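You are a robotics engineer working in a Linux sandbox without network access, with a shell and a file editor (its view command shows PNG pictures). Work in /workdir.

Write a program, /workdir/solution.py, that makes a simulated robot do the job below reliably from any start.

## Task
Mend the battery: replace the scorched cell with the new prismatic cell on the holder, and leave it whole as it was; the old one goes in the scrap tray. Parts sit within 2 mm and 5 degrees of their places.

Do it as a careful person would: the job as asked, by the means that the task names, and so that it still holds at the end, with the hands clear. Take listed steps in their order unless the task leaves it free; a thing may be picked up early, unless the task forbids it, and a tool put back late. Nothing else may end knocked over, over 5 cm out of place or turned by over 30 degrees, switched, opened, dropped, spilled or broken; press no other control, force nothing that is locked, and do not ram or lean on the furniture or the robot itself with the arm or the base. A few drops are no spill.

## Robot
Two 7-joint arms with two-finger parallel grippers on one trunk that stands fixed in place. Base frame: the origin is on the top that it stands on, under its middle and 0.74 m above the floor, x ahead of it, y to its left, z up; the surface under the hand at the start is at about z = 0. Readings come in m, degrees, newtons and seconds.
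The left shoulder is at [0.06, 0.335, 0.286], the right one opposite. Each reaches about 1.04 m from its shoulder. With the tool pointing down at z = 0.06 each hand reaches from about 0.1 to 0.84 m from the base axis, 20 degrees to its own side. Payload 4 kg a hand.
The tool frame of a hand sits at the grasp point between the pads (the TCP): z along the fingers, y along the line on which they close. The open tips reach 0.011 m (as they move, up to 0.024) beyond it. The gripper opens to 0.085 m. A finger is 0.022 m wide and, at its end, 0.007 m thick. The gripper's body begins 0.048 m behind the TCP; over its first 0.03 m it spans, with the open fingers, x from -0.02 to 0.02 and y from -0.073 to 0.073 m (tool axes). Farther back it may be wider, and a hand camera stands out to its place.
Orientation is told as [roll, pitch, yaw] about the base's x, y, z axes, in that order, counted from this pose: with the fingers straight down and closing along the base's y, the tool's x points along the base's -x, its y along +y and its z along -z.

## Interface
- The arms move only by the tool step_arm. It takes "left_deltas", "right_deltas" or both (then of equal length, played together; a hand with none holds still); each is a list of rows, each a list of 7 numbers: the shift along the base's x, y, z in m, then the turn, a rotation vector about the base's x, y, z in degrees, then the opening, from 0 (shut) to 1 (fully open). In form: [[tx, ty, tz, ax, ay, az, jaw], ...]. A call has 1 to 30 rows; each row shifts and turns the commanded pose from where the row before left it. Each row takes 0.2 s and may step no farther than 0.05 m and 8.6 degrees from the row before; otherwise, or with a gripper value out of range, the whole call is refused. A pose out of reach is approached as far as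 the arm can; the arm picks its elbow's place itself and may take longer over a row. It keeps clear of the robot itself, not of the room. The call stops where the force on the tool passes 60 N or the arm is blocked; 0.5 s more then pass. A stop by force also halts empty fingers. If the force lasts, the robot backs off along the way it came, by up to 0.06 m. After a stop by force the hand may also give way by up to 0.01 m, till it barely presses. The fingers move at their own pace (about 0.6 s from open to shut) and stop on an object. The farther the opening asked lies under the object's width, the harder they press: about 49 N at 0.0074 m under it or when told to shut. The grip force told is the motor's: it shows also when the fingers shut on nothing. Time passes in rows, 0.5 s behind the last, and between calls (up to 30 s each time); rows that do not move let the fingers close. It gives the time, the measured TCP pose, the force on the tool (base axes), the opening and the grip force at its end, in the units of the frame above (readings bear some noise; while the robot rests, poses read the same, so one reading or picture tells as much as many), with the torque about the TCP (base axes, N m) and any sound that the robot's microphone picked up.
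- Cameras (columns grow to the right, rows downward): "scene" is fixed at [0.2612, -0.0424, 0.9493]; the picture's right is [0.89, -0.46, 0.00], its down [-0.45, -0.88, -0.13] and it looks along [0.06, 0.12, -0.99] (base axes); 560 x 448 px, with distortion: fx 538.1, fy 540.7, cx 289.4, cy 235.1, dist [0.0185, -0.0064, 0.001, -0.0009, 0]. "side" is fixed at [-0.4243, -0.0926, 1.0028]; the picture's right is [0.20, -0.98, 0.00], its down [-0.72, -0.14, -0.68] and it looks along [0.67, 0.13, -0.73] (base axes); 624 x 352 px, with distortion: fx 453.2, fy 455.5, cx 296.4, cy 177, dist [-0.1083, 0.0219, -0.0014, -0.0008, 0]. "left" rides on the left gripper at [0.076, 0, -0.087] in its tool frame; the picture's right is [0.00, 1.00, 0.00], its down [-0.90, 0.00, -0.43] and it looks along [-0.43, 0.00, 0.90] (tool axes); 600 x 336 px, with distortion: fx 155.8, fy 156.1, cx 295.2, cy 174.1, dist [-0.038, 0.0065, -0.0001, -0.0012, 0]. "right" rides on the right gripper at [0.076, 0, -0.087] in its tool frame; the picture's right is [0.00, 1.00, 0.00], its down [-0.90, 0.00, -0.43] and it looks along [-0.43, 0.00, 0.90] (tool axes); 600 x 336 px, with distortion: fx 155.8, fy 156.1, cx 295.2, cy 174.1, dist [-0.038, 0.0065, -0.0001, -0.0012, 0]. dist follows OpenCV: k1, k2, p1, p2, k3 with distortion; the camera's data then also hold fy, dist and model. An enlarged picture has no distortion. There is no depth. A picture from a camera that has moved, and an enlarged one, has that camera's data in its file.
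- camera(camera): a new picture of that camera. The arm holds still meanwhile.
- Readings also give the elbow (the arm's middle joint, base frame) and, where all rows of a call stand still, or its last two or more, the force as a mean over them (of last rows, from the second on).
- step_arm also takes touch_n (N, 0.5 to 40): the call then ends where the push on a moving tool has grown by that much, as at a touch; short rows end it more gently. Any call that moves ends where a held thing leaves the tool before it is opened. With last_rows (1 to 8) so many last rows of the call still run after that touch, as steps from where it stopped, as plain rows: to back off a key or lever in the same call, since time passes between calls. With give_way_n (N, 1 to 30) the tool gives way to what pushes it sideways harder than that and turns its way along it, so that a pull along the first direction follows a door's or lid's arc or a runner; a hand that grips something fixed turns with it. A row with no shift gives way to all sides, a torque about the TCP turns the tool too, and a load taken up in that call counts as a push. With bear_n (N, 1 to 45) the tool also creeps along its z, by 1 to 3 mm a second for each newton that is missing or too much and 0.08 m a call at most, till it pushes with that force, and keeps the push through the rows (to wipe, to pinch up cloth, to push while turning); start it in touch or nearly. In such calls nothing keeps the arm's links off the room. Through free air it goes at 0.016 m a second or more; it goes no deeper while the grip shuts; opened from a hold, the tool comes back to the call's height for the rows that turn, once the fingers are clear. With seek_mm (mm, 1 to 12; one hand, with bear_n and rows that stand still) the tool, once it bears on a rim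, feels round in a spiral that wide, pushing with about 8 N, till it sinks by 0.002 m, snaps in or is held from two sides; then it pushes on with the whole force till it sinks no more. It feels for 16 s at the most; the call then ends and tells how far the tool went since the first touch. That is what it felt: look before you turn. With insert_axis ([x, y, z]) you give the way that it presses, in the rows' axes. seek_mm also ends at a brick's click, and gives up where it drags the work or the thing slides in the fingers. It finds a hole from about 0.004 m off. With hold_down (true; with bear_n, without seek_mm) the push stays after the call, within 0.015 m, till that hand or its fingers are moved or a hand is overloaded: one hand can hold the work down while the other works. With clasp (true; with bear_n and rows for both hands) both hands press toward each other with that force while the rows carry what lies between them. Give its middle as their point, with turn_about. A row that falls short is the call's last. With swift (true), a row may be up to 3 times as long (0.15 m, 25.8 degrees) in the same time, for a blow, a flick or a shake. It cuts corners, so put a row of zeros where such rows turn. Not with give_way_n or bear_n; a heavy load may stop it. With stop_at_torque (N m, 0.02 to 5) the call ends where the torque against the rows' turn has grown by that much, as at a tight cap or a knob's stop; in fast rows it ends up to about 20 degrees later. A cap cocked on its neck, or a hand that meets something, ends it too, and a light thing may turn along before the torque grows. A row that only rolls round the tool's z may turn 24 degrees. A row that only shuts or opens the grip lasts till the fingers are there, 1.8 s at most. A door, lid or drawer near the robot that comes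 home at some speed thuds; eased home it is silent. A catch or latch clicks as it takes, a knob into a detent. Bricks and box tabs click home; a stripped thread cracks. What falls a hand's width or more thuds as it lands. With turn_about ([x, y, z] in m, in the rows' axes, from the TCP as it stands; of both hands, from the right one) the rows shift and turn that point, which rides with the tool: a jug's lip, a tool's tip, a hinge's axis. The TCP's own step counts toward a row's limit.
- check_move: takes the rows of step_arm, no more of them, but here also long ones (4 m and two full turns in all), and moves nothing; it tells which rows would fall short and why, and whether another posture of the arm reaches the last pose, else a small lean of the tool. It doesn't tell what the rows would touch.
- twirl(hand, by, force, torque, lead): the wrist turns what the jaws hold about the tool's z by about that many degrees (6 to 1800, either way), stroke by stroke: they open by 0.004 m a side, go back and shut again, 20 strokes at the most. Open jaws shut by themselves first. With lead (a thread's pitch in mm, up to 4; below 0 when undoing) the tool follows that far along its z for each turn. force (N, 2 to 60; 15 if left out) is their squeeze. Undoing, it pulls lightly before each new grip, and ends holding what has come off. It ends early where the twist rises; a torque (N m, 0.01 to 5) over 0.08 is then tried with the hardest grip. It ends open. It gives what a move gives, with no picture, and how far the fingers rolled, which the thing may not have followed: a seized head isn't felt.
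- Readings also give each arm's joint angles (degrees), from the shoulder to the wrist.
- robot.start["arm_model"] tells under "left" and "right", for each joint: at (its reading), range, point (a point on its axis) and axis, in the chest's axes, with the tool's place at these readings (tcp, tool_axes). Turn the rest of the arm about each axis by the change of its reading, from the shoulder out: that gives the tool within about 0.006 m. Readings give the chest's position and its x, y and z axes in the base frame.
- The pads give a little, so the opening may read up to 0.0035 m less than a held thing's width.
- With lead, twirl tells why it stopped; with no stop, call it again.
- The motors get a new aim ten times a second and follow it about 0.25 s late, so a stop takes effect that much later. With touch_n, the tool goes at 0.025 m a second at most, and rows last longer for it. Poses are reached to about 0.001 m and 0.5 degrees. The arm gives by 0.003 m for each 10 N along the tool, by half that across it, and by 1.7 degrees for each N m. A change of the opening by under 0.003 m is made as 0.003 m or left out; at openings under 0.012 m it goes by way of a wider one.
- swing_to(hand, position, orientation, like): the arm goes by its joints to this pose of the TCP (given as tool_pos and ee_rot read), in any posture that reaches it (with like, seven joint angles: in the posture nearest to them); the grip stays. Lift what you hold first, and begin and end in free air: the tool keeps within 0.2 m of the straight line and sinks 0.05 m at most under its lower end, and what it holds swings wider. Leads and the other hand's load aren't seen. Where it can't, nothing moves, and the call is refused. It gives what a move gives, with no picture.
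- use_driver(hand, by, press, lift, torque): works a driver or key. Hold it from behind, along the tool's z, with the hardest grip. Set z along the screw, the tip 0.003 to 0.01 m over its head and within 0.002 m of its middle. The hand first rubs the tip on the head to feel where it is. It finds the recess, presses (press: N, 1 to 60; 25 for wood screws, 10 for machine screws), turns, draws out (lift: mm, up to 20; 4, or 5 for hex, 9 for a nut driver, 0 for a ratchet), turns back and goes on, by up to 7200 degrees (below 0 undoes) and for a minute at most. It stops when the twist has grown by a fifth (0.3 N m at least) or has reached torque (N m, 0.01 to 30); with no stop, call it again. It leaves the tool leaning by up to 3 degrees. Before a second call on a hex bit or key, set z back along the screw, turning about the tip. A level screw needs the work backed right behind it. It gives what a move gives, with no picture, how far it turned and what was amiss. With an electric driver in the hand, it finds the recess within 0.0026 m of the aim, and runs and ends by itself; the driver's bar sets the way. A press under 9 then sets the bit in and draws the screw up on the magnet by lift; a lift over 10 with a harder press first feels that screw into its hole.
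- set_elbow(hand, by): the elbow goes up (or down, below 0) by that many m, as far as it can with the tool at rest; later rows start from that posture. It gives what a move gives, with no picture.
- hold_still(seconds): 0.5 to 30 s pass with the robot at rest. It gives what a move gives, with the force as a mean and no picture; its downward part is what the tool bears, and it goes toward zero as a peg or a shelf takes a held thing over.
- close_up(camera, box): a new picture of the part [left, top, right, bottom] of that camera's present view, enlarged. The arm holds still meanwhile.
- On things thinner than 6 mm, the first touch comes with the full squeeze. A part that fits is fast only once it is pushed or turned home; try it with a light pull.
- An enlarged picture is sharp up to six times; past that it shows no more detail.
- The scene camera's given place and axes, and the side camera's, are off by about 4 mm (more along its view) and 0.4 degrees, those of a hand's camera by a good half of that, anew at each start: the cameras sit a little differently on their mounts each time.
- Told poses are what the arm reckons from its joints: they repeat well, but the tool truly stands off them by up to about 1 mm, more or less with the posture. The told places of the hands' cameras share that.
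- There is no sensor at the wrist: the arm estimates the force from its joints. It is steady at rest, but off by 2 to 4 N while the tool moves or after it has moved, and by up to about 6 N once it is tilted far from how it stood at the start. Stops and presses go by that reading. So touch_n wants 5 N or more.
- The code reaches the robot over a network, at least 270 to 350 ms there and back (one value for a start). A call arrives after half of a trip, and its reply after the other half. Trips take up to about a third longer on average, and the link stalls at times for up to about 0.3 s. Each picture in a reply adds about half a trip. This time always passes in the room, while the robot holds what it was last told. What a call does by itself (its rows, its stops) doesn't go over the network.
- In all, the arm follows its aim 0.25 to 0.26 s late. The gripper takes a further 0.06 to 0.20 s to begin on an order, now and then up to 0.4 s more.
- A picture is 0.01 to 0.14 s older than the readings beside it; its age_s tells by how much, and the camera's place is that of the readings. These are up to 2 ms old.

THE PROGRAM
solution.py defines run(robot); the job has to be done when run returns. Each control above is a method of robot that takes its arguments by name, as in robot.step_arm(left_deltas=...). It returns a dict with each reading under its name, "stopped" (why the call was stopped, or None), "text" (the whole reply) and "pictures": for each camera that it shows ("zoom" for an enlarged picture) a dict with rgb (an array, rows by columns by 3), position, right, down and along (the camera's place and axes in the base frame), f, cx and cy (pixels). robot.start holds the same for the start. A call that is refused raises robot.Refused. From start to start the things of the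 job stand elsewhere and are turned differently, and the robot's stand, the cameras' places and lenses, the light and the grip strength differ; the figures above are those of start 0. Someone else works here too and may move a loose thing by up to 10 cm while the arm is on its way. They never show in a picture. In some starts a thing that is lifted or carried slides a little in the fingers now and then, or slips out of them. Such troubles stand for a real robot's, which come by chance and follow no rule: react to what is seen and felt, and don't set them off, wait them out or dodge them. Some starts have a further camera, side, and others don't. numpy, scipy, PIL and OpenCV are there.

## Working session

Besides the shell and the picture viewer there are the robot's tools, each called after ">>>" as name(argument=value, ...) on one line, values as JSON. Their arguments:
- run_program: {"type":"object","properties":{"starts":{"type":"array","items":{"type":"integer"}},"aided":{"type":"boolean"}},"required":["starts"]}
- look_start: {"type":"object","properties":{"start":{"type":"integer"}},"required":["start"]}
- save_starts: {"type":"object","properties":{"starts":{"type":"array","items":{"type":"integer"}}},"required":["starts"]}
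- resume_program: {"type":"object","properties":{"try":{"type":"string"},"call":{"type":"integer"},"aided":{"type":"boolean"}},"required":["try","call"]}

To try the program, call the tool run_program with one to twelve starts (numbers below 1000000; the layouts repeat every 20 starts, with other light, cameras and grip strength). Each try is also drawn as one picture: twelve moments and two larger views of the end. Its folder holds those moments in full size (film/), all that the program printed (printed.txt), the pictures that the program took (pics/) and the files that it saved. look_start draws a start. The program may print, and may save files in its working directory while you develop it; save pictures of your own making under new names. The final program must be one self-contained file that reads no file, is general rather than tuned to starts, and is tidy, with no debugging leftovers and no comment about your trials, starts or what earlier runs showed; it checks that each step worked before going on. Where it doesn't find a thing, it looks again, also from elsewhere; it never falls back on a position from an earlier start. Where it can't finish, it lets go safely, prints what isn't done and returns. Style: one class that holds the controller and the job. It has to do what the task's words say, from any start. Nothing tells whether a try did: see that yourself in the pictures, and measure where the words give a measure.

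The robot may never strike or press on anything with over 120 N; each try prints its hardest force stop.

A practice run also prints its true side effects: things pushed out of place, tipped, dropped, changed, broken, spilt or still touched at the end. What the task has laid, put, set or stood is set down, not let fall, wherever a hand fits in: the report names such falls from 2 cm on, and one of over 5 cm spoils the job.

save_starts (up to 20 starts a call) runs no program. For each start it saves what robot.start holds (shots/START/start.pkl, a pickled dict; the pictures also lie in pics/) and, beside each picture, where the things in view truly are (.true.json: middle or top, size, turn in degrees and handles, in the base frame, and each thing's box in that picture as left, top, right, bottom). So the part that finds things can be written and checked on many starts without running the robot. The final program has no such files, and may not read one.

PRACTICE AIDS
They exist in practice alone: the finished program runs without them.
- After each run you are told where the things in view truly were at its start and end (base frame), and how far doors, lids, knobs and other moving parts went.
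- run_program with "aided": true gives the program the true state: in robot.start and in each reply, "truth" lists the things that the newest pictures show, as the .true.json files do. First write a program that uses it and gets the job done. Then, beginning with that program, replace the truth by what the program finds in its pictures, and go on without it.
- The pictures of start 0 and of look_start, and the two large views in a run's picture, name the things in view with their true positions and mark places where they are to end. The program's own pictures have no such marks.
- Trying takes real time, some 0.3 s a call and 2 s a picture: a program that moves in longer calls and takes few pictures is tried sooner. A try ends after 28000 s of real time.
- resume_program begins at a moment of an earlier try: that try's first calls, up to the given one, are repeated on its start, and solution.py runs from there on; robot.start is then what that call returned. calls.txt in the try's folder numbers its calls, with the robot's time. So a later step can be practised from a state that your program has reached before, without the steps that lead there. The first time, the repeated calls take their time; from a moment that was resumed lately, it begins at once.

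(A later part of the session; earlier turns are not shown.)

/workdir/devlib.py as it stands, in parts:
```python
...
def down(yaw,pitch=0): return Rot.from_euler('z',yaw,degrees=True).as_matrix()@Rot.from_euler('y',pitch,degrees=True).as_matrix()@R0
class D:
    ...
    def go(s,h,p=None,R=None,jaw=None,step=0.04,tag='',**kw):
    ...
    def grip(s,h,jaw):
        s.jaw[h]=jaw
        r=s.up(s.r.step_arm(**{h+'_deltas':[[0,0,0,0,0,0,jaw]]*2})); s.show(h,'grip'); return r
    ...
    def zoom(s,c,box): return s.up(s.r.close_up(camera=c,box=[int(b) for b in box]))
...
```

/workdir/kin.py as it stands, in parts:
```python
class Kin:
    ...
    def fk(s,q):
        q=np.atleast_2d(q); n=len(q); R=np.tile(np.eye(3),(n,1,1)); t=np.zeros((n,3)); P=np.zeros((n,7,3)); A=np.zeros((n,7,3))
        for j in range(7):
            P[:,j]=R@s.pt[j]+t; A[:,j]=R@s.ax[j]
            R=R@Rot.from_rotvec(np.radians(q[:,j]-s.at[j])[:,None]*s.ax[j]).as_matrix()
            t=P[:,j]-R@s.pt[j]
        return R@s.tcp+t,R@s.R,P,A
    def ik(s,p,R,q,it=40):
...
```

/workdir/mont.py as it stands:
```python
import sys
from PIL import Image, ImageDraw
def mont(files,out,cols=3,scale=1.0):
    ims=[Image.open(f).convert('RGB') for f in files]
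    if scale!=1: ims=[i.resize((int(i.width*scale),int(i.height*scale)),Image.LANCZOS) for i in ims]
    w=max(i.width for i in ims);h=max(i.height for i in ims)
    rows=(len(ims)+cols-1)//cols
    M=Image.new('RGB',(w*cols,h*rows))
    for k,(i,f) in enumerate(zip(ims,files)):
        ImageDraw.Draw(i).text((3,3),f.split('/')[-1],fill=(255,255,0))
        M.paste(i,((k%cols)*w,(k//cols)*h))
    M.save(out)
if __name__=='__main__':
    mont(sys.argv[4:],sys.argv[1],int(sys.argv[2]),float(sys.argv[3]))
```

>>> run_program(starts=[9])

```text
start 9: the program ran to its end; ended at 29 s after 17 calls; force stops 0; side effects: none; picture: runs/010_start9/film.png
truly, at the start (base frame, m): battery case middle [0.229, -0.061, 0.031], turned -97.0 degrees; prismatic cell middle [0.232, -0.213, 0.044], turned -37.0 degrees; battery case lid middle [0.229, -0.061, 0.087], turned -97.0 degrees; scrap tray top [0.3, 0.12, 0.004], turned -90.0 degrees; leaflet middle [0.53, -0.248, 0.133], turned -89.0 degrees; holder middle [0.28, -0.37, 0.011], turned -90.0 degrees; scrap tray middle [0.3, 0.12, 0.015], turned -90.0 degrees; seal bin middle [0.61, -0.68, 0.025], turned -90.0 degrees; tag bin middle [0.61, 0.38, 0.025], turned -90.0 degrees
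truly, at the end (base frame, m): battery case middle [0.229, -0.061, 0.031], turned -97.0 degrees; prismatic cell middle [0.232, -0.213, 0.044], turned -37.0 degrees; battery case lid middle [0.229, -0.061, 0.087], turned -97.0 degrees; scrap tray top [0.3, 0.12, 0.004], turned -90.0 degrees; leaflet middle [0.53, -0.248, 0.133], turned -89.0 degrees; holder middle [0.28, -0.37, 0.011], turned -90.0 degrees
 1.5 r [0.45, -0.4998, 0.4007] [0.1, -0.3, 0.0] F [0.4, 2.2, -1.6] op 0.0851 0.1  
 3.8 l [0.3001, 0.1009, 0.3798] [0.0, -0.1, 0.0] F [0.3, -1.7, -2.7] op 0.0851 0.1  
 9.0 l [0.25, -0.1497, 0.419] [-90.3, 0.1, -0.2] F [4.3, 1.1, -2.8] op 0.0851 0.1  
[-13.0, 53.7, -91.5, 135.3, 11.3, -35.3, 134.8]
 12.6 l [0.2493, -0.1505, 0.4205] [88.0, 89.9, 177.7] F [2.9, 0.7, -1.6] op 0.0851 0.1  
[-7.9, 72.9, -107.8, 135.1, -24.3, -39.5, 89.6]
grip 14.8 l [0.2494, -0.1504, 0.4206] [125.5, 90.0, -144.6] F [3.0, 0.9, -1.7] op 0.0591 0.0  
grip 16.8 l [0.2494, -0.1504, 0.4205] [122.4, 90.0, -147.7] F [3.0, 0.8, -1.7] op 0.0132 0.0  
 21.8 l [0.3489, 0.3, 0.4215] [0.1, 0.2, -0.1] F [0.3, -0.6, -1.9] op 0.0851 0.0  
 24.7 r [0.394, -0.3054, 0.4112] [0.0, -0.1, -50.3] F [0.5, 1.8, 0.4] op 0.0851 0.0  
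 26.8 r [0.3912, -0.3055, 0.4101] [0.0, -0.1, -50.8] F [1.2, 0.8, 0.3] op 0.0851 0.2  
 28.2 r [0.39, -0.3076, 0.409] [0.4, -0.4, -51.8] F [0.6, 1.4, 0.3] op 0.0851 0.1
```

```bash
cd /workdir; cat > grid.py <<'EOF'
import json,numpy as np,cv2
def load(f):
    c=json.load(open(f[:-4]+'.json')); c['rgb']=cv2.imread(f)[...,::-1].copy(); return c
def proj(c,P):
    A=np.array([c['right'],c['down'],c['along']]); v=(np.atleast_2d(P)-c['position'])@A.T
    x,y=v[:,0]/v[:,2],v[:,1]/v[:,2]
    if 'dist' in c:
        k1,k2,p1,p2,k3=c['dist']; r=x*x+y*y; g=1+k1*r+k2*r*r
        x,y=x*g+2*p1*x*y+p2*(r+2*x*x),y*g+p1*(r+2*y*y)+2*p2*x*y
    return np.c_[c['cx']+c['f']*x,c['cy']+c.get('fy',c['f'])*y]
def ortho(c,o,a,b,ra,rb,res=.0005,step=.02):
    A=np.arange(ra[0],ra[1],res);B=np.arange(rb[0],rb[1],res)
    P=np.array(o)+A[None,:,None]*np.array(a)+B[:,None,None]*np.array(b)
    uv=proj(c,P.reshape(-1,3)).reshape(len(B),len(A),2).astype(np.float32)
    im=cv2.remap(c['rgb'],uv[...,0],uv[...,1],cv2.INTER_CUBIC); ov=im.copy()
    for t in np.arange(np.ceil(ra[0]/step)*step,ra[1],step):
        x=int(round((t-ra[0])/res)); cv2.line(ov,(x,0),(x,len(B)),(255,255,0),1); cv2.putText(im,'%d'%round(t*1000),(x+1,10),0,.33,(255,0,255))
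    for t in np.arange(np.ceil(rb[0]/step)*step,rb[1],step):
        y=int(round((t-rb[0])/res)); cv2.line(ov,(0,y),(len(A),y),(255,255,0),1); cv2.putText(im,'%d'%round(t*1000),(1,y-1),0,.33,(255,0,255))
    return cv2.addWeighted(im,.75,ov,.25,0)
def save(f,im): cv2.imwrite(f,im[...,::-1])
EOF
R=runs/010_start9; cat $R/printed.txt; ls $R/pics/*.png
```

```text
 1.5 r [0.45, -0.4998, 0.4007] [0.1, -0.3, 0.0] F [0.4, 2.2, -1.6] op 0.0851 0.1  
 3.8 l [0.3001, 0.1009, 0.3798] [0.0, -0.1, 0.0] F [0.3, -1.7, -2.7] op 0.0851 0.1  
 9.0 l [0.25, -0.1497, 0.419] [-90.3, 0.1, -0.2] F [4.3, 1.1, -2.8] op 0.0851 0.1  
[-13.0, 53.7, -91.5, 135.3, 11.3, -35.3, 134.8]
 12.6 l [0.2493, -0.1505, 0.4205] [88.0, 89.9, 177.7] F [2.9, 0.7, -1.6] op 0.0851 0.1  
[-7.9, 72.9, -107.8, 135.1, -24.3, -39.5, 89.6]
grip 14.8 l [0.2494, -0.1504, 0.4206] [125.5, 90.0, -144.6] F [3.0, 0.9, -1.7] op 0.0591 0.0  
grip 16.8 l [0.2494, -0.1504, 0.4205] [122.4, 90.0, -147.7] F [3.0, 0.8, -1.7] op 0.0132 0.0  
 21.8 l [0.3489, 0.3, 0.4215] [0.1, 0.2, -0.1] F [0.3, -0.6, -1.9] op 0.0851 0.0  
 24.7 r [0.394, -0.3054, 0.4112] [0.0, -0.1, -50.3] F [0.5, 1.8, 0.4] op 0.0851 0.0  
 26.8 r [0.3912, -0.3055, 0.4101] [0.0, -0.1, -50.8] F [1.2, 0.8, 0.3] op 0.0851 0.2  
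 28.2 r [0.39, -0.3076, 0.409] [0.4, -0.4, -51.8] F [0.6, 1.4, 0.3] op 0.0851 0.1  
runs/010_start9/pics/000_left.png
runs/010_start9/pics/000_right.png
runs/010_start9/pics/000_scene.png
runs/010_start9/pics/000_side.png
runs/010_start9/pics/005_zoom.png
runs/010_start9/pics/007_zoom.png
runs/010_start9/pics/010_zoom.png
runs/010_start9/pics/012_zoom.png
runs/010_start9/pics/016_right.png
runs/010_start9/pics/019_right.png
runs/010_start9/pics/021_right.png
```

```bash
cd /workdir; python3 -c "
from grid import *
R='runs/010_start9/pics/'
a=ortho(load(R+'005_zoom.png'),[.25,-.1497,.419],[0,-1,0],[-1,0,0],(-.34,.04),(-.09,.13))
b=ortho(load(R+'007_zoom.png'),[.2493,-.1505,.4205],[0,-1,0],[-1,0,0],(-.34,.04),(-.11,.11))
c=ortho(load(R+'010_zoom.png'),[.2493,-.1505,.4205],[0,-1,0],[-1,0,0],(-.14,.05),(-.11,.11))
d=ortho(load(R+'012_zoom.png'),[.2493,-.1505,.4205],[0,-1,0],[-1,0,0],(-.14,.05),(-.11,.11))
e=cv2.resize(load(R+'016_right.png')['rgb'],(760,440))
save('v/a.png',np.vstack([np.hstack([a[:440,:760],b[:440,:760]]),np.hstack([c[:440,:380],d[:440,:380],e])]))
"
```

```text
(no output)
```

View /workdir/v/a.png

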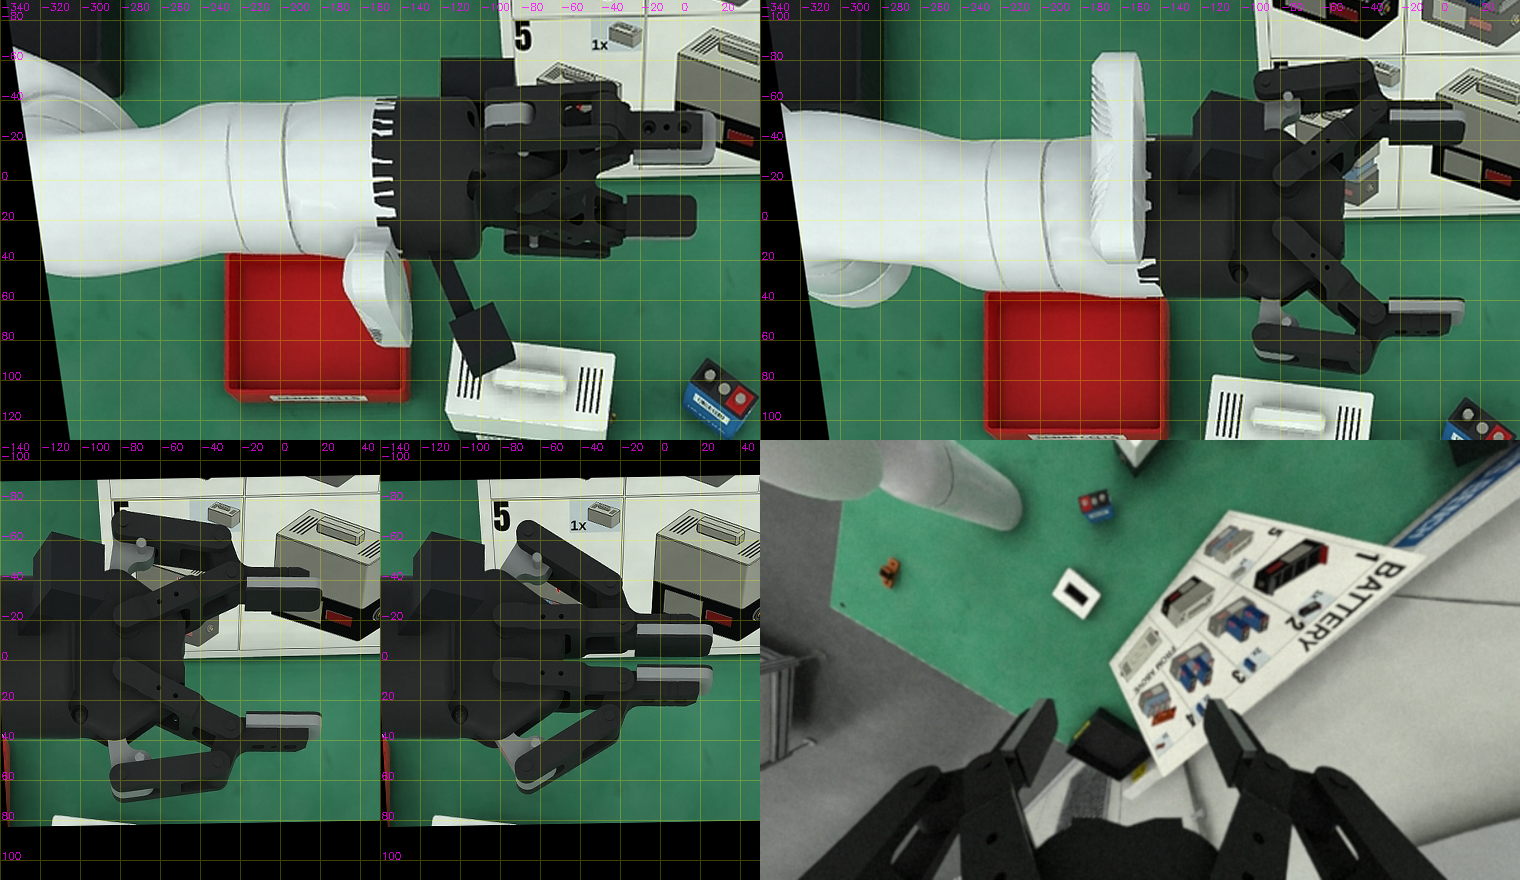

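View /workdir/runs/010_start9/film.png

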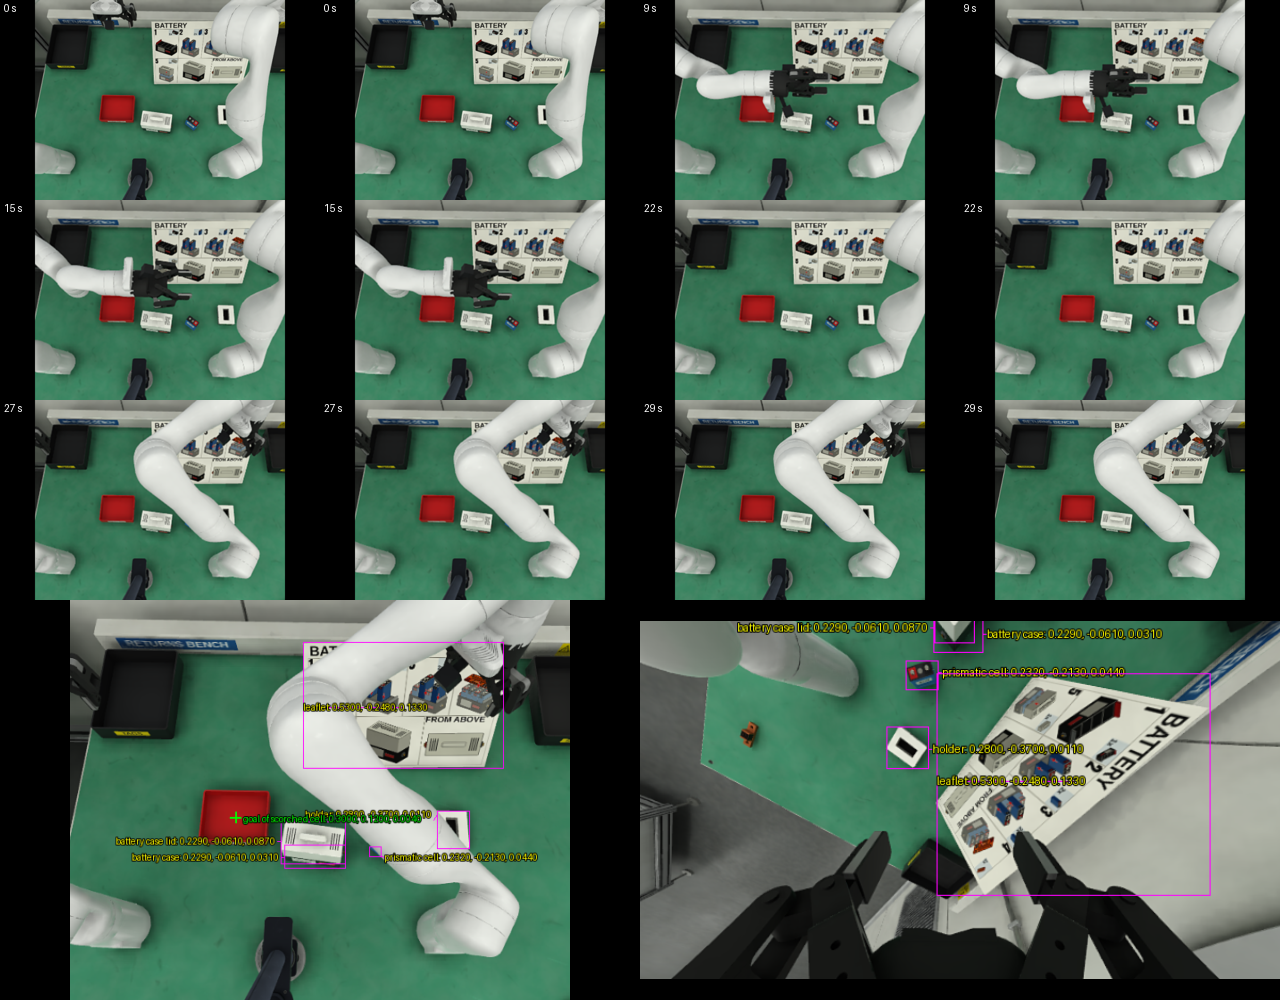

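```bash
cd /workdir; cat > t.py <<'EOF'
from grid import *
import pickle
def green(rgb):
    f=cv2.GaussianBlur(rgb.astype(np.float32),(0,0),.7); r,g,b=f.transpose(2,0,1)
    return (g>45)&(g-r>.22*g)&(g-b>.07*g)&(b>.45*g)
S=[pickle.load(open(f'shots/{i}/start.pkl','rb')) for i in range(20)]
def truth(i):
    o={}
    for c in('scene','side','left','right'):
        for t in json.load(open(f'shots/{i}/pics/000_{c}.true.json'))['things']:
            if 'centre' in t:o[t['name']]=t
    return o
def carve(G,tf):
    free=np.zeros(len(G),int)
    for i,s in enumerate(S):
        P=tf(i,G)
        for n,c in s['pictures'].items():
            m=cv2.erode(green(c['rgb']).astype(np.uint8),np.ones((3,3)))>0
            z=(P-c['position'])@c['along']; uv=proj(c,P).round().astype(int); H,W=m.shape
            rr=np.linalg.norm(P-c['position'],axis=1)
            ok=(z>.38*rr)&(uv[:,0]>=0)&(uv[:,0]<W)&(uv[:,1]>=0)&(uv[:,1]<H)
            free[ok]+=m[uv[ok,1],uv[ok,0]]
    return free
x=np.arange(-.2,.15,.005);y=np.arange(-.12,.12,.005);z=np.arange(.005,.8,.005)
G=np.stack(np.meshgrid(x,y,z,indexing='ij'),-1); occ=(carve(G.reshape(-1,3),lambda i,G:G)<2).reshape(G.shape[:3])
for k in list(range(0,30,2))+list(range(30,len(z),10)):
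    o=occ[:,:,k]
    if o.any(): print('z %.3f x %.3f %.3f y %.3f %.3f n %d'%(z[k],x[o.any(1)].min(),x[o.any(1)].max(),y[o.any(0)].min(),y[o.any(0)].max(),o.sum()))
a=occ.sum(1).T[::-1]; b=occ.sum(0).T[::-1]
T=[truth(i)['leaflet'] for i in range(20)]
def tf(i,G):
    w=np.radians(T[i]['yaw']); R=np.array([[np.cos(w),-np.sin(w),0],[np.sin(w),np.cos(w),0],[0,0,1]]); return G@R.T+[*T[i]['centre'][:2],0]
x=np.arange(-.25,.25,.005);y=np.arange(-.15,.15,.005);z=np.arange(.005,.3,.005)
G=np.stack(np.meshgrid(x,y,z,indexing='ij'),-1); occ=(carve(G.reshape(-1,3),tf)<2).reshape(G.shape[:3])
for k in range(0,len(z),5):
    o=occ[:,:,k]; print('z %.3f x %.3f %.3f y %.3f %.3f'%(z[k],x[o[:,25:35].any(1)].min(),x[o[:,25:35].any(1)].max(),y[o[20:80].any(0)].min(),y[o[20:80].any(0)].max()))
im=np.hstack([a,b]); im=(np.clip(im*20,0,255)).astype(np.uint8); im=cv2.resize(im,None,fx=4,fy=4,interpolation=0)
c=S[0]['pictures']['side']['rgb']; c2=S[5]['pictures']['side']['rgb']
save('v/a.png',np.hstack([cv2.resize(np.dstack([im]*3),(520,704)),np.vstack([c2,S[13]['pictures']['side']['rgb']]),np.vstack([S[14]['pictures']['side']['rgb'],S[7]['pictures']['side']['rgb']])]))
EOF
python3 t.py
```

```text
z 0.005 x -0.045 0.045 y -0.040 0.045 n 265
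z 0.015 x -0.050 0.050 y -0.045 0.045 n 282
z 0.025 x -0.050 0.050 y -0.045 0.050 n 292
z 0.035 x -0.050 0.055 y -0.045 0.045 n 293
z 0.045 x -0.050 0.055 y -0.040 0.045 n 288
z 0.055 x -0.045 0.055 y -0.040 0.040 n 263
z 0.065 x -0.070 0.060 y -0.040 0.035 n 248
z 0.075 x -0.095 0.060 y -0.035 0.030 n 268
z 0.085 x -0.105 0.065 y -0.035 0.025 n 315
z 0.095 x -0.105 0.065 y -0.030 0.030 n 330
z 0.105 x -0.105 0.070 y -0.025 0.035 n 323
z 0.115 x -0.105 0.065 y -0.025 0.030 n 297
z 0.125 x -0.095 0.060 y -0.025 0.025 n 222
z 0.135 x -0.085 0.050 y -0.020 0.015 n 121
z 0.145 x -0.035 0.040 y -0.015 0.015 n 51
z 0.155 x -0.040 0.015 y -0.015 0.015 n 39
z 0.205 x -0.040 -0.010 y -0.010 0.010 n 24
z 0.255 x -0.055 -0.025 y -0.010 0.015 n 27
z 0.305 x -0.065 -0.040 y -0.010 0.010 n 21
z 0.355 x -0.080 -0.050 y -0.010 0.010 n 20
z 0.405 x -0.095 -0.065 y -0.010 0.015 n 30
z 0.455 x -0.110 -0.075 y -0.015 0.020 n 39
z 0.505 x -0.120 -0.085 y -0.025 0.020 n 43
z 0.555 x -0.155 -0.100 y -0.025 0.020 n 54
z 0.605 x -0.160 -0.105 y -0.035 0.115 n 83
z 0.655 x -0.200 -0.100 y -0.120 0.110 n 204
z 0.705 x -0.200 -0.035 y -0.120 0.115 n 512
z 0.755 x -0.200 0.085 y -0.120 0.115 n 914
z 0.005 x -0.210 0.205 y -0.090 0.100
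z 0.030 x -0.210 0.205 y -0.090 0.100
z 0.055 x -0.210 0.210 y -0.085 0.105
z 0.080 x -0.210 0.210 y -0.080 0.105
z 0.105 x -0.205 0.210 y -0.075 0.105
z 0.130 x -0.205 0.205 y -0.080 0.105
z 0.155 x -0.205 0.205 y -0.080 0.145
z 0.180 x -0.205 0.205 y -0.060 0.145
z 0.205 x -0.205 0.205 y -0.055 0.145
z 0.230 x -0.200 0.200 y -0.050 0.145
z 0.255 x -0.200 0.195 y -0.060 0.145
z 0.280 x -0.200 0.195 y -0.065 0.145/workdir/t.py:19: RuntimeWarning: invalid value encountered in cast
  z=(P-c['position'])@c['along']; uv=proj(c,P).round().astype(int); H,W=m.shape
```

View /workdir/v/a.png

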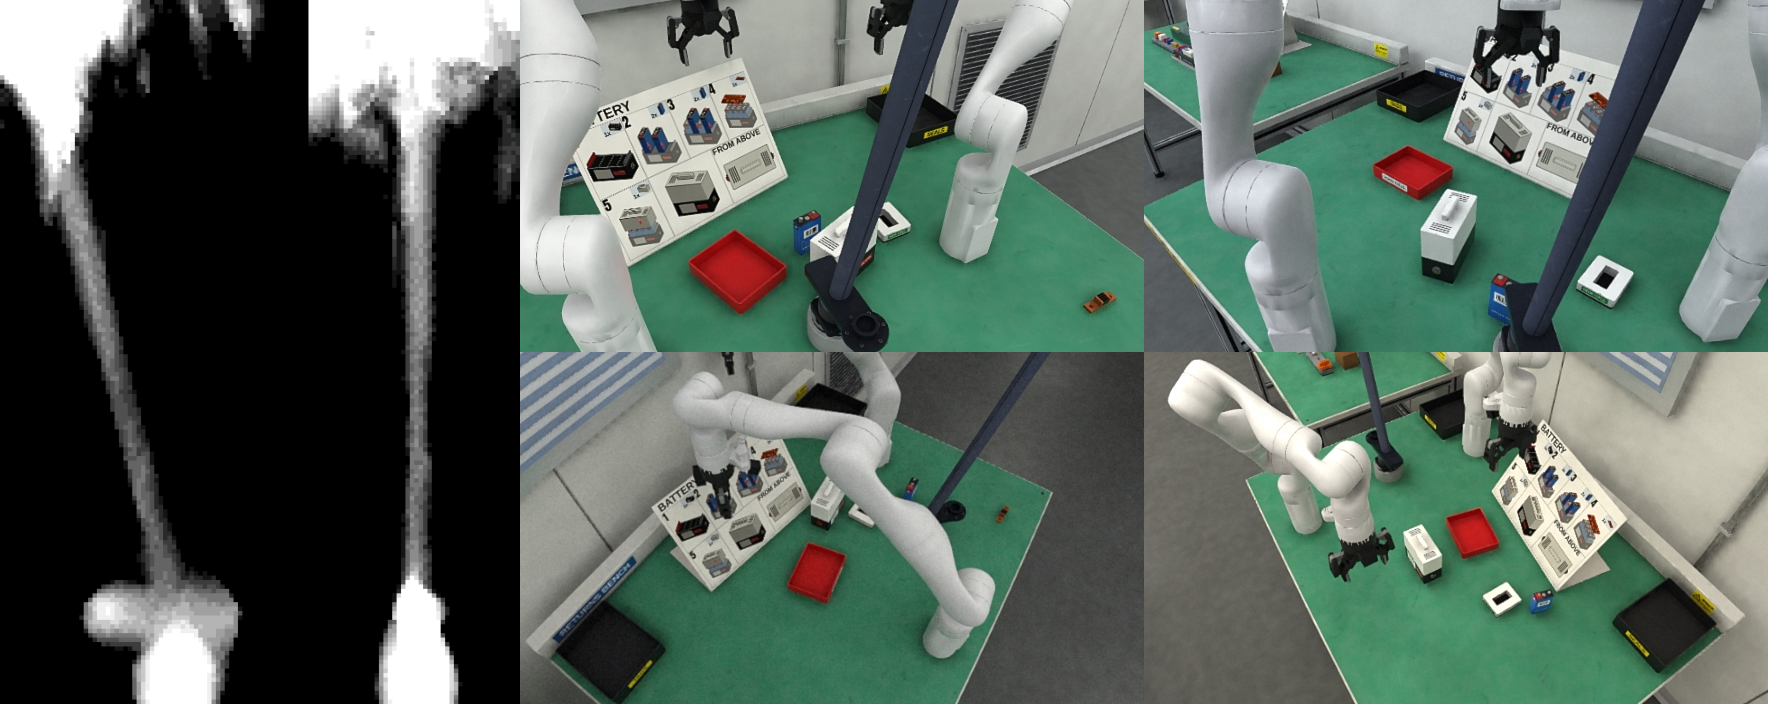

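```bash
cd /workdir; python3 -c "
from grid import *
def ax(yaw):
    w=np.radians(yaw); return np.array([np.cos(w),np.sin(w),0]),np.array([np.sin(w),-np.cos(w),0])
a,b=ax(-91); r=.0002
i1=ortho(load('runs/003_start2/pics/006_zoom.png'),[.348,0,.111],a,b,(-.07,.07),(-.04,.04),r,.01)
i2=ortho(load('runs/005_start2/pics/049_zoom.png'),[.348,0,.091],a,b,(-.07,.07),(-.04,.04),r,.01)
i3=ortho(load('runs/005_start2/pics/083_zoom.png'),[.348,0,.085],a,b,(-.07,.07),(-.04,.04),r,.01)
i4=ortho(load('runs/005_start2/pics/080_zoom.png'),[.219,.029,.006],a,b,(-.07,.07),(-.04,.04),r,.01)
i5=ortho(load('runs/005_start2/pics/071_zoom.png'),[.322,0,.05],a,[0,0,-1],(-.08,.06),(-.05,.05),r,.01)
i6=ortho(load('runs/008_start2/pics/187_zoom.png'),[.318,0,.07],a,[0,0,-1],(-.08,.06),(-.05,.07),r*1.2,.01)
i6=np.pad(i6,((0,0),(0,700-i6.shape[1]),(0,0)))
f=lambda i,h:i[:h,:700]
save('v/a.png',np.vstack([np.hstack([f(i1,400),f(i2,400)]),np.hstack([f(i3,400),f(i4,400)]),np.hstack([f(i5,500),f(i6,500)])]))
"
```

```text
(no output)
```

View /workdir/v/a.png

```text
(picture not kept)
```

```bash
cd /workdir; cat > t.py <<'EOF'
exec(open('devlib.py').read()); exec(open('kin.py').read())
np.set_printoptions(precision=1,suppress=True,linewidth=200)
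def track(K,q,p,R,n=20,show=False):
    q=np.array([q],float); p0,R0_,_,_=K.fk(q); w=Rot.from_matrix(R@R0_[0].T).as_rotvec()
    for t in np.arange(1,n+1)/n:
        q,ok=K.ik(p0[0]+t*(np.array(p)-p0[0]),Rot.from_rotvec(t*w).as_matrix()@R0_[0],q,3)
        if show and round(t*n)%4==0: print('     ',q[0])
    return q[0]
st=pickle.load(open('shots/2/start.pkl','rb')); K={h:Kin(st,h) for h in('left','right')}
q=track(K['right'],[-14.4,19.4,-48.2,97.1,15.3,70.4,142.6],[.348,0,.27],down(-91)); print(q,[28.4,22.6,-29.6,88.6,11.6,72.0,29.2])
print(track(K['right'],[28.4,22.6,-29.6,88.6,11.6,72.0,29.2],[.348,0,.134],down(-91)),[30.8,31.9,-26.1,102.4,17.6,49.7,24.2])
print(track(K['left'],st['left_joint angles'],[0.3726, 0.3318, 0.3263],down(0)),[-63.1, 5.4, -66.8, 100.8, 5.1, 77.0, 175.2])
print(track(K['left'],[-11.4,19.7,-19.8,129.8,127,-40,128],[0.35, 0.0947, 0.0536],down(-91,-38)),[-16.2,45.7,-34.2,134.5,88.9,-13])
st=pickle.load(open('shots/9/start.pkl','rb')); K={h:Kin(st,h) for h in('left','right')}
q=track(K['right'],st['right_joint angles'],[.45,-.5,.4],down(0)); print(q)
track(K['right'],q,[.35,-.15,.42],down(-90),show=True)
EOF
python3 t.py
cat > e.py <<'EOF'
def run(robot):
    d=D(robot); d.fixed=robot.start['pictures']; d.start0=robot.start
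    d.go('right',[.45,-.5,.4]); print(d.last['right_joint angles'])
    w=[[-.1,.35,.02,0,0,-90,1]]
    r=robot.check_move(right_deltas=w); print({k:v for k,v in r.items() if k!='pictures'})
    r=d.go('right',[.35,-.15,.42],down(-90)); print([l for l in r['text'].split('\n') if not l.startswith(('left_','chest'))])
    r=robot.check_move(right_deltas=[[0,0,-.05,0,0,0,1]]); print({k:v for k,v in r.items() if k!='pictures'})
    for o in (1.,.5,.17):
        d.grip('right',o); d.zoom('right',[205,170,385,272])
    for o in (1.,.5,.17):
        d.grip('left',o); d.zoom('left',[205,170,385,272])
EOF
cat devlib.py kin.py e.py > solution.py
```

```text
[ 28.   22.4 -29.9  88.7  11.5  71.9  29.4] [28.4, 22.6, -29.6, 88.6, 11.6, 72.0, 29.2]
[ 30.9  31.9 -26.1 102.2  17.7  49.9  23.9] [30.8, 31.9, -26.1, 102.4, 17.6, 49.7, 24.2]
[-32.3   2.  -32.6 101.3   1.1  77.  179.5] [-63.1, 5.4, -66.8, 100.8, 5.1, 77.0, 175.2]
[-15.   45.2 -32.4 134.3  90.6 -15.3 171.7] [-16.2, 45.7, -34.2, 134.5, 88.9, -13]
[  16.7   21.7   63.6   72.9  -19.5   96.7 -137.2]
      [  36.3   15.7   70.8   79.8  -14.9   94.7 -165.4]
      [ 59.   10.1  78.3  84.3  -9.9  93.6 162.5]
      [ 83.9   5.2  86.   86.4  -5.2  93.2 127.8]
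      [101.3   7.4  94.3  86.1  -7.4  94.4 100.4]
      [103.1  17.3  97.4  83.6 -17.3  98.3  82.1]
```

>>> run_program(starts=[9], aided=true)

```text
start 9: the program ran to its end; ended at 16 s after 16 calls; force stops 0; side effects: none; picture: runs/011_start9/film.png
truly, at the start (base frame, m): battery case middle [0.229, -0.061, 0.031], turned -97.0 degrees; prismatic cell middle [0.232, -0.213, 0.044], turned -37.0 degrees; battery case lid middle [0.229, -0.061, 0.087], turned -97.0 degrees; scrap tray top [0.3, 0.12, 0.004], turned -90.0 degrees; leaflet middle [0.53, -0.248, 0.133], turned -89.0 degrees; holder middle [0.28, -0.37, 0.011], turned -90.0 degrees; scrap tray middle [0.3, 0.12, 0.015], turned -90.0 degrees; seal bin middle [0.61, -0.68, 0.025], turned -90.0 degrees; tag bin middle [0.61, 0.38, 0.025], turned -90.0 degrees
truly, at the end (base frame, m): battery case middle [0.229, -0.061, 0.031], turned -97.0 degrees; prismatic cell middle [0.232, -0.213, 0.044], turned -37.0 degrees; battery case lid middle [0.229, -0.061, 0.087], turned -97.0 degrees; scrap tray top [0.3, 0.12, 0.004], turned -90.0 degrees; leaflet middle [0.53, -0.248, 0.133], turned -89.0 degrees; scrap tray middle [0.3, 0.12, 0.015], turned -90.0 degrees; tag bin middle [0.61, 0.38, 0.025], turned -90.0 degrees; holder middle [0.28, -0.37, 0.011], turned -90.0 degrees
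tilt': 0, 'foot_top_z': [0.0, 0.05]}, {'name': 'holder', 'centre': [0.28, -0.37, 0.011], 'size': [0.07, 0.086, 0.022], 'yaw': -90.0, 'tilt': 0, 'foot_top_z': [0.0, 0.022]}]}
 4.1 r [0.3942, -0.3049, 0.4103] [-0.1, 0.1, -50.3] F [0.9, 1.8, 1.0] op 0.0851 0.0  
['clock: 4.1', 'right_tool_pos: [0.3942, -0.3049, 0.4103]', 'right_ee_rot: [-0.1, 0.1, -50.3]', 'right_force: [0.9, 1.8, 1.0]', 'right_torque: [-0.22, 0.01, 0.08]', 'right_opening: 0.0851', 'right_finger_force: 0.0', 'right_joint angles: [59.2, 45.1, 125.4, 86.0, -40.4, 117.4, -175.6]', 'right_elbow: [0.2281, -0.0791, 0.579]', 'right hand out of reach, approached as far as the arm can: row 7 (row 7: joint 6, 7 at its end (1 is at the shoulder); short by 0.009 m and 2.0 degrees)', "right joints allow a turn about the tool's z of: [0.0, -360.0]"]
{'stopped': None, 'text': 'every row is in reach', 'every row is in reach': '', 'truth': [{'name': 'battery case', 'centre': [0.229, -0.061, 0.031], 'size': [0.13, 0.06, 0.062], 'yaw': -97.0, 'tilt': 0, 'foot_top_z': [0.0, 0.062]}, {'name': 'prismatic cell', 'centre': [0.232, -0.213, 0.044], 'size': [0.024, 0.052, 0.088], 'yaw': -37.0, 'tilt': 0, 'foot_top_z': [0.0, 0.088]}, {'name': 'battery case lid', 'centre': [0.229, -0.061, 0.087], 'size': [0.124, 0.06, 0.077], 'yaw': -97.0, 'tilt': 0, 'foot_top_z': [0.048, 0.125]}, {'name': 'scrap tray', 'top': [0.3, 0.12, 0.004], 'size': [0.14, 0.11], 'yaw': -90.0}, {'name': 'leaflet', 'centre': [0.53, -0.248, 0.133], 'size': [0.42, 0.193, 0.265], 'yaw': -89.0, 'tilt': 0, 'foot_top_z': [0.0, 0.265]}, {'name': 'scrap tray', 'centre': [0.3, 0.12, 0.015], 'size': [0.15, 0.12, 0.03], 'yaw': -90.0, 'tilt': 0, 'foot_top_z': [0.0, 0.03]}, {'name': 'tag bin', 'centre': [0.61, 0.38, 0.025], 'size': [0.18, 0.22, 0.05], 'yaw': -90.0, 'tilt': 0, 'foot_top_z':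 [0.0, 0.05]}, {'name': 'holder', 'centre': [0.28, -0.37, 0.011], 'size': [0.07, 0.086, 0.022], 'yaw': -90.0, 'tilt': 0, 'foot_top_z': [0.0, 0.022]}]}
grip 5.6 r [0.3939, -0.3054, 0.4101] [-0.1, 0.2, -50.3] F [1.1, 1.8, 0.9] op 0.0851 0.0  
grip 7.9 r [0.3938, -0.3055, 0.4101] [0.1, 0.0, -50.3] F [0.0, 1.7, -0.1] op 0.042 0.1  
grip 9.9 r [0.3939, -0.3054, 0.4101] [0.1, 0.0, -50.3] F [0.0, 1.7, -0.1] op 0.014 0.0  
grip 11.6 l [0.5373, 0.0837, 0.3007] [0.0, -0.1, 0.0] F [0.0, -0.4, 0.0] op 0.0851 0.0  
grip 13.6 l [0.5373, 0.0837, 0.3006] [0.0, -0.1, 0.0] F [-0.1, -0.4, 0.1] op 0.0428 0.0  
grip 15.6 l [0.5373, 0.0838, 0.3006] [0.0, -0.1, 0.0] F [-0.1, -0.5, 0.0] op 0.014 0.1
```

```bash
cd /workdir; R=runs/011_start9; sed -n 3p $R/printed.txt | cut -c1-420; python3 mont.py v/a.png 3 1 $(ls $R/pics/*zoom.png)
```

```text
{'stopped': None, 'text': 'right hand would fall short: row 1 (row 1: joint 6, 7 at its end (1 is at the shoulder); short by 0.161 m and 40.0 degrees; another posture of the arm reaches the last pose)', 'right hand would fall short': 'row 1 (row 1: joint 6, 7 at its end (1 is at the shoulder); short by 0.161 m and 40.0 degrees; another posture of the arm reaches the last pose)', 'truth': [{'name': 'battery case', 'ce
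```

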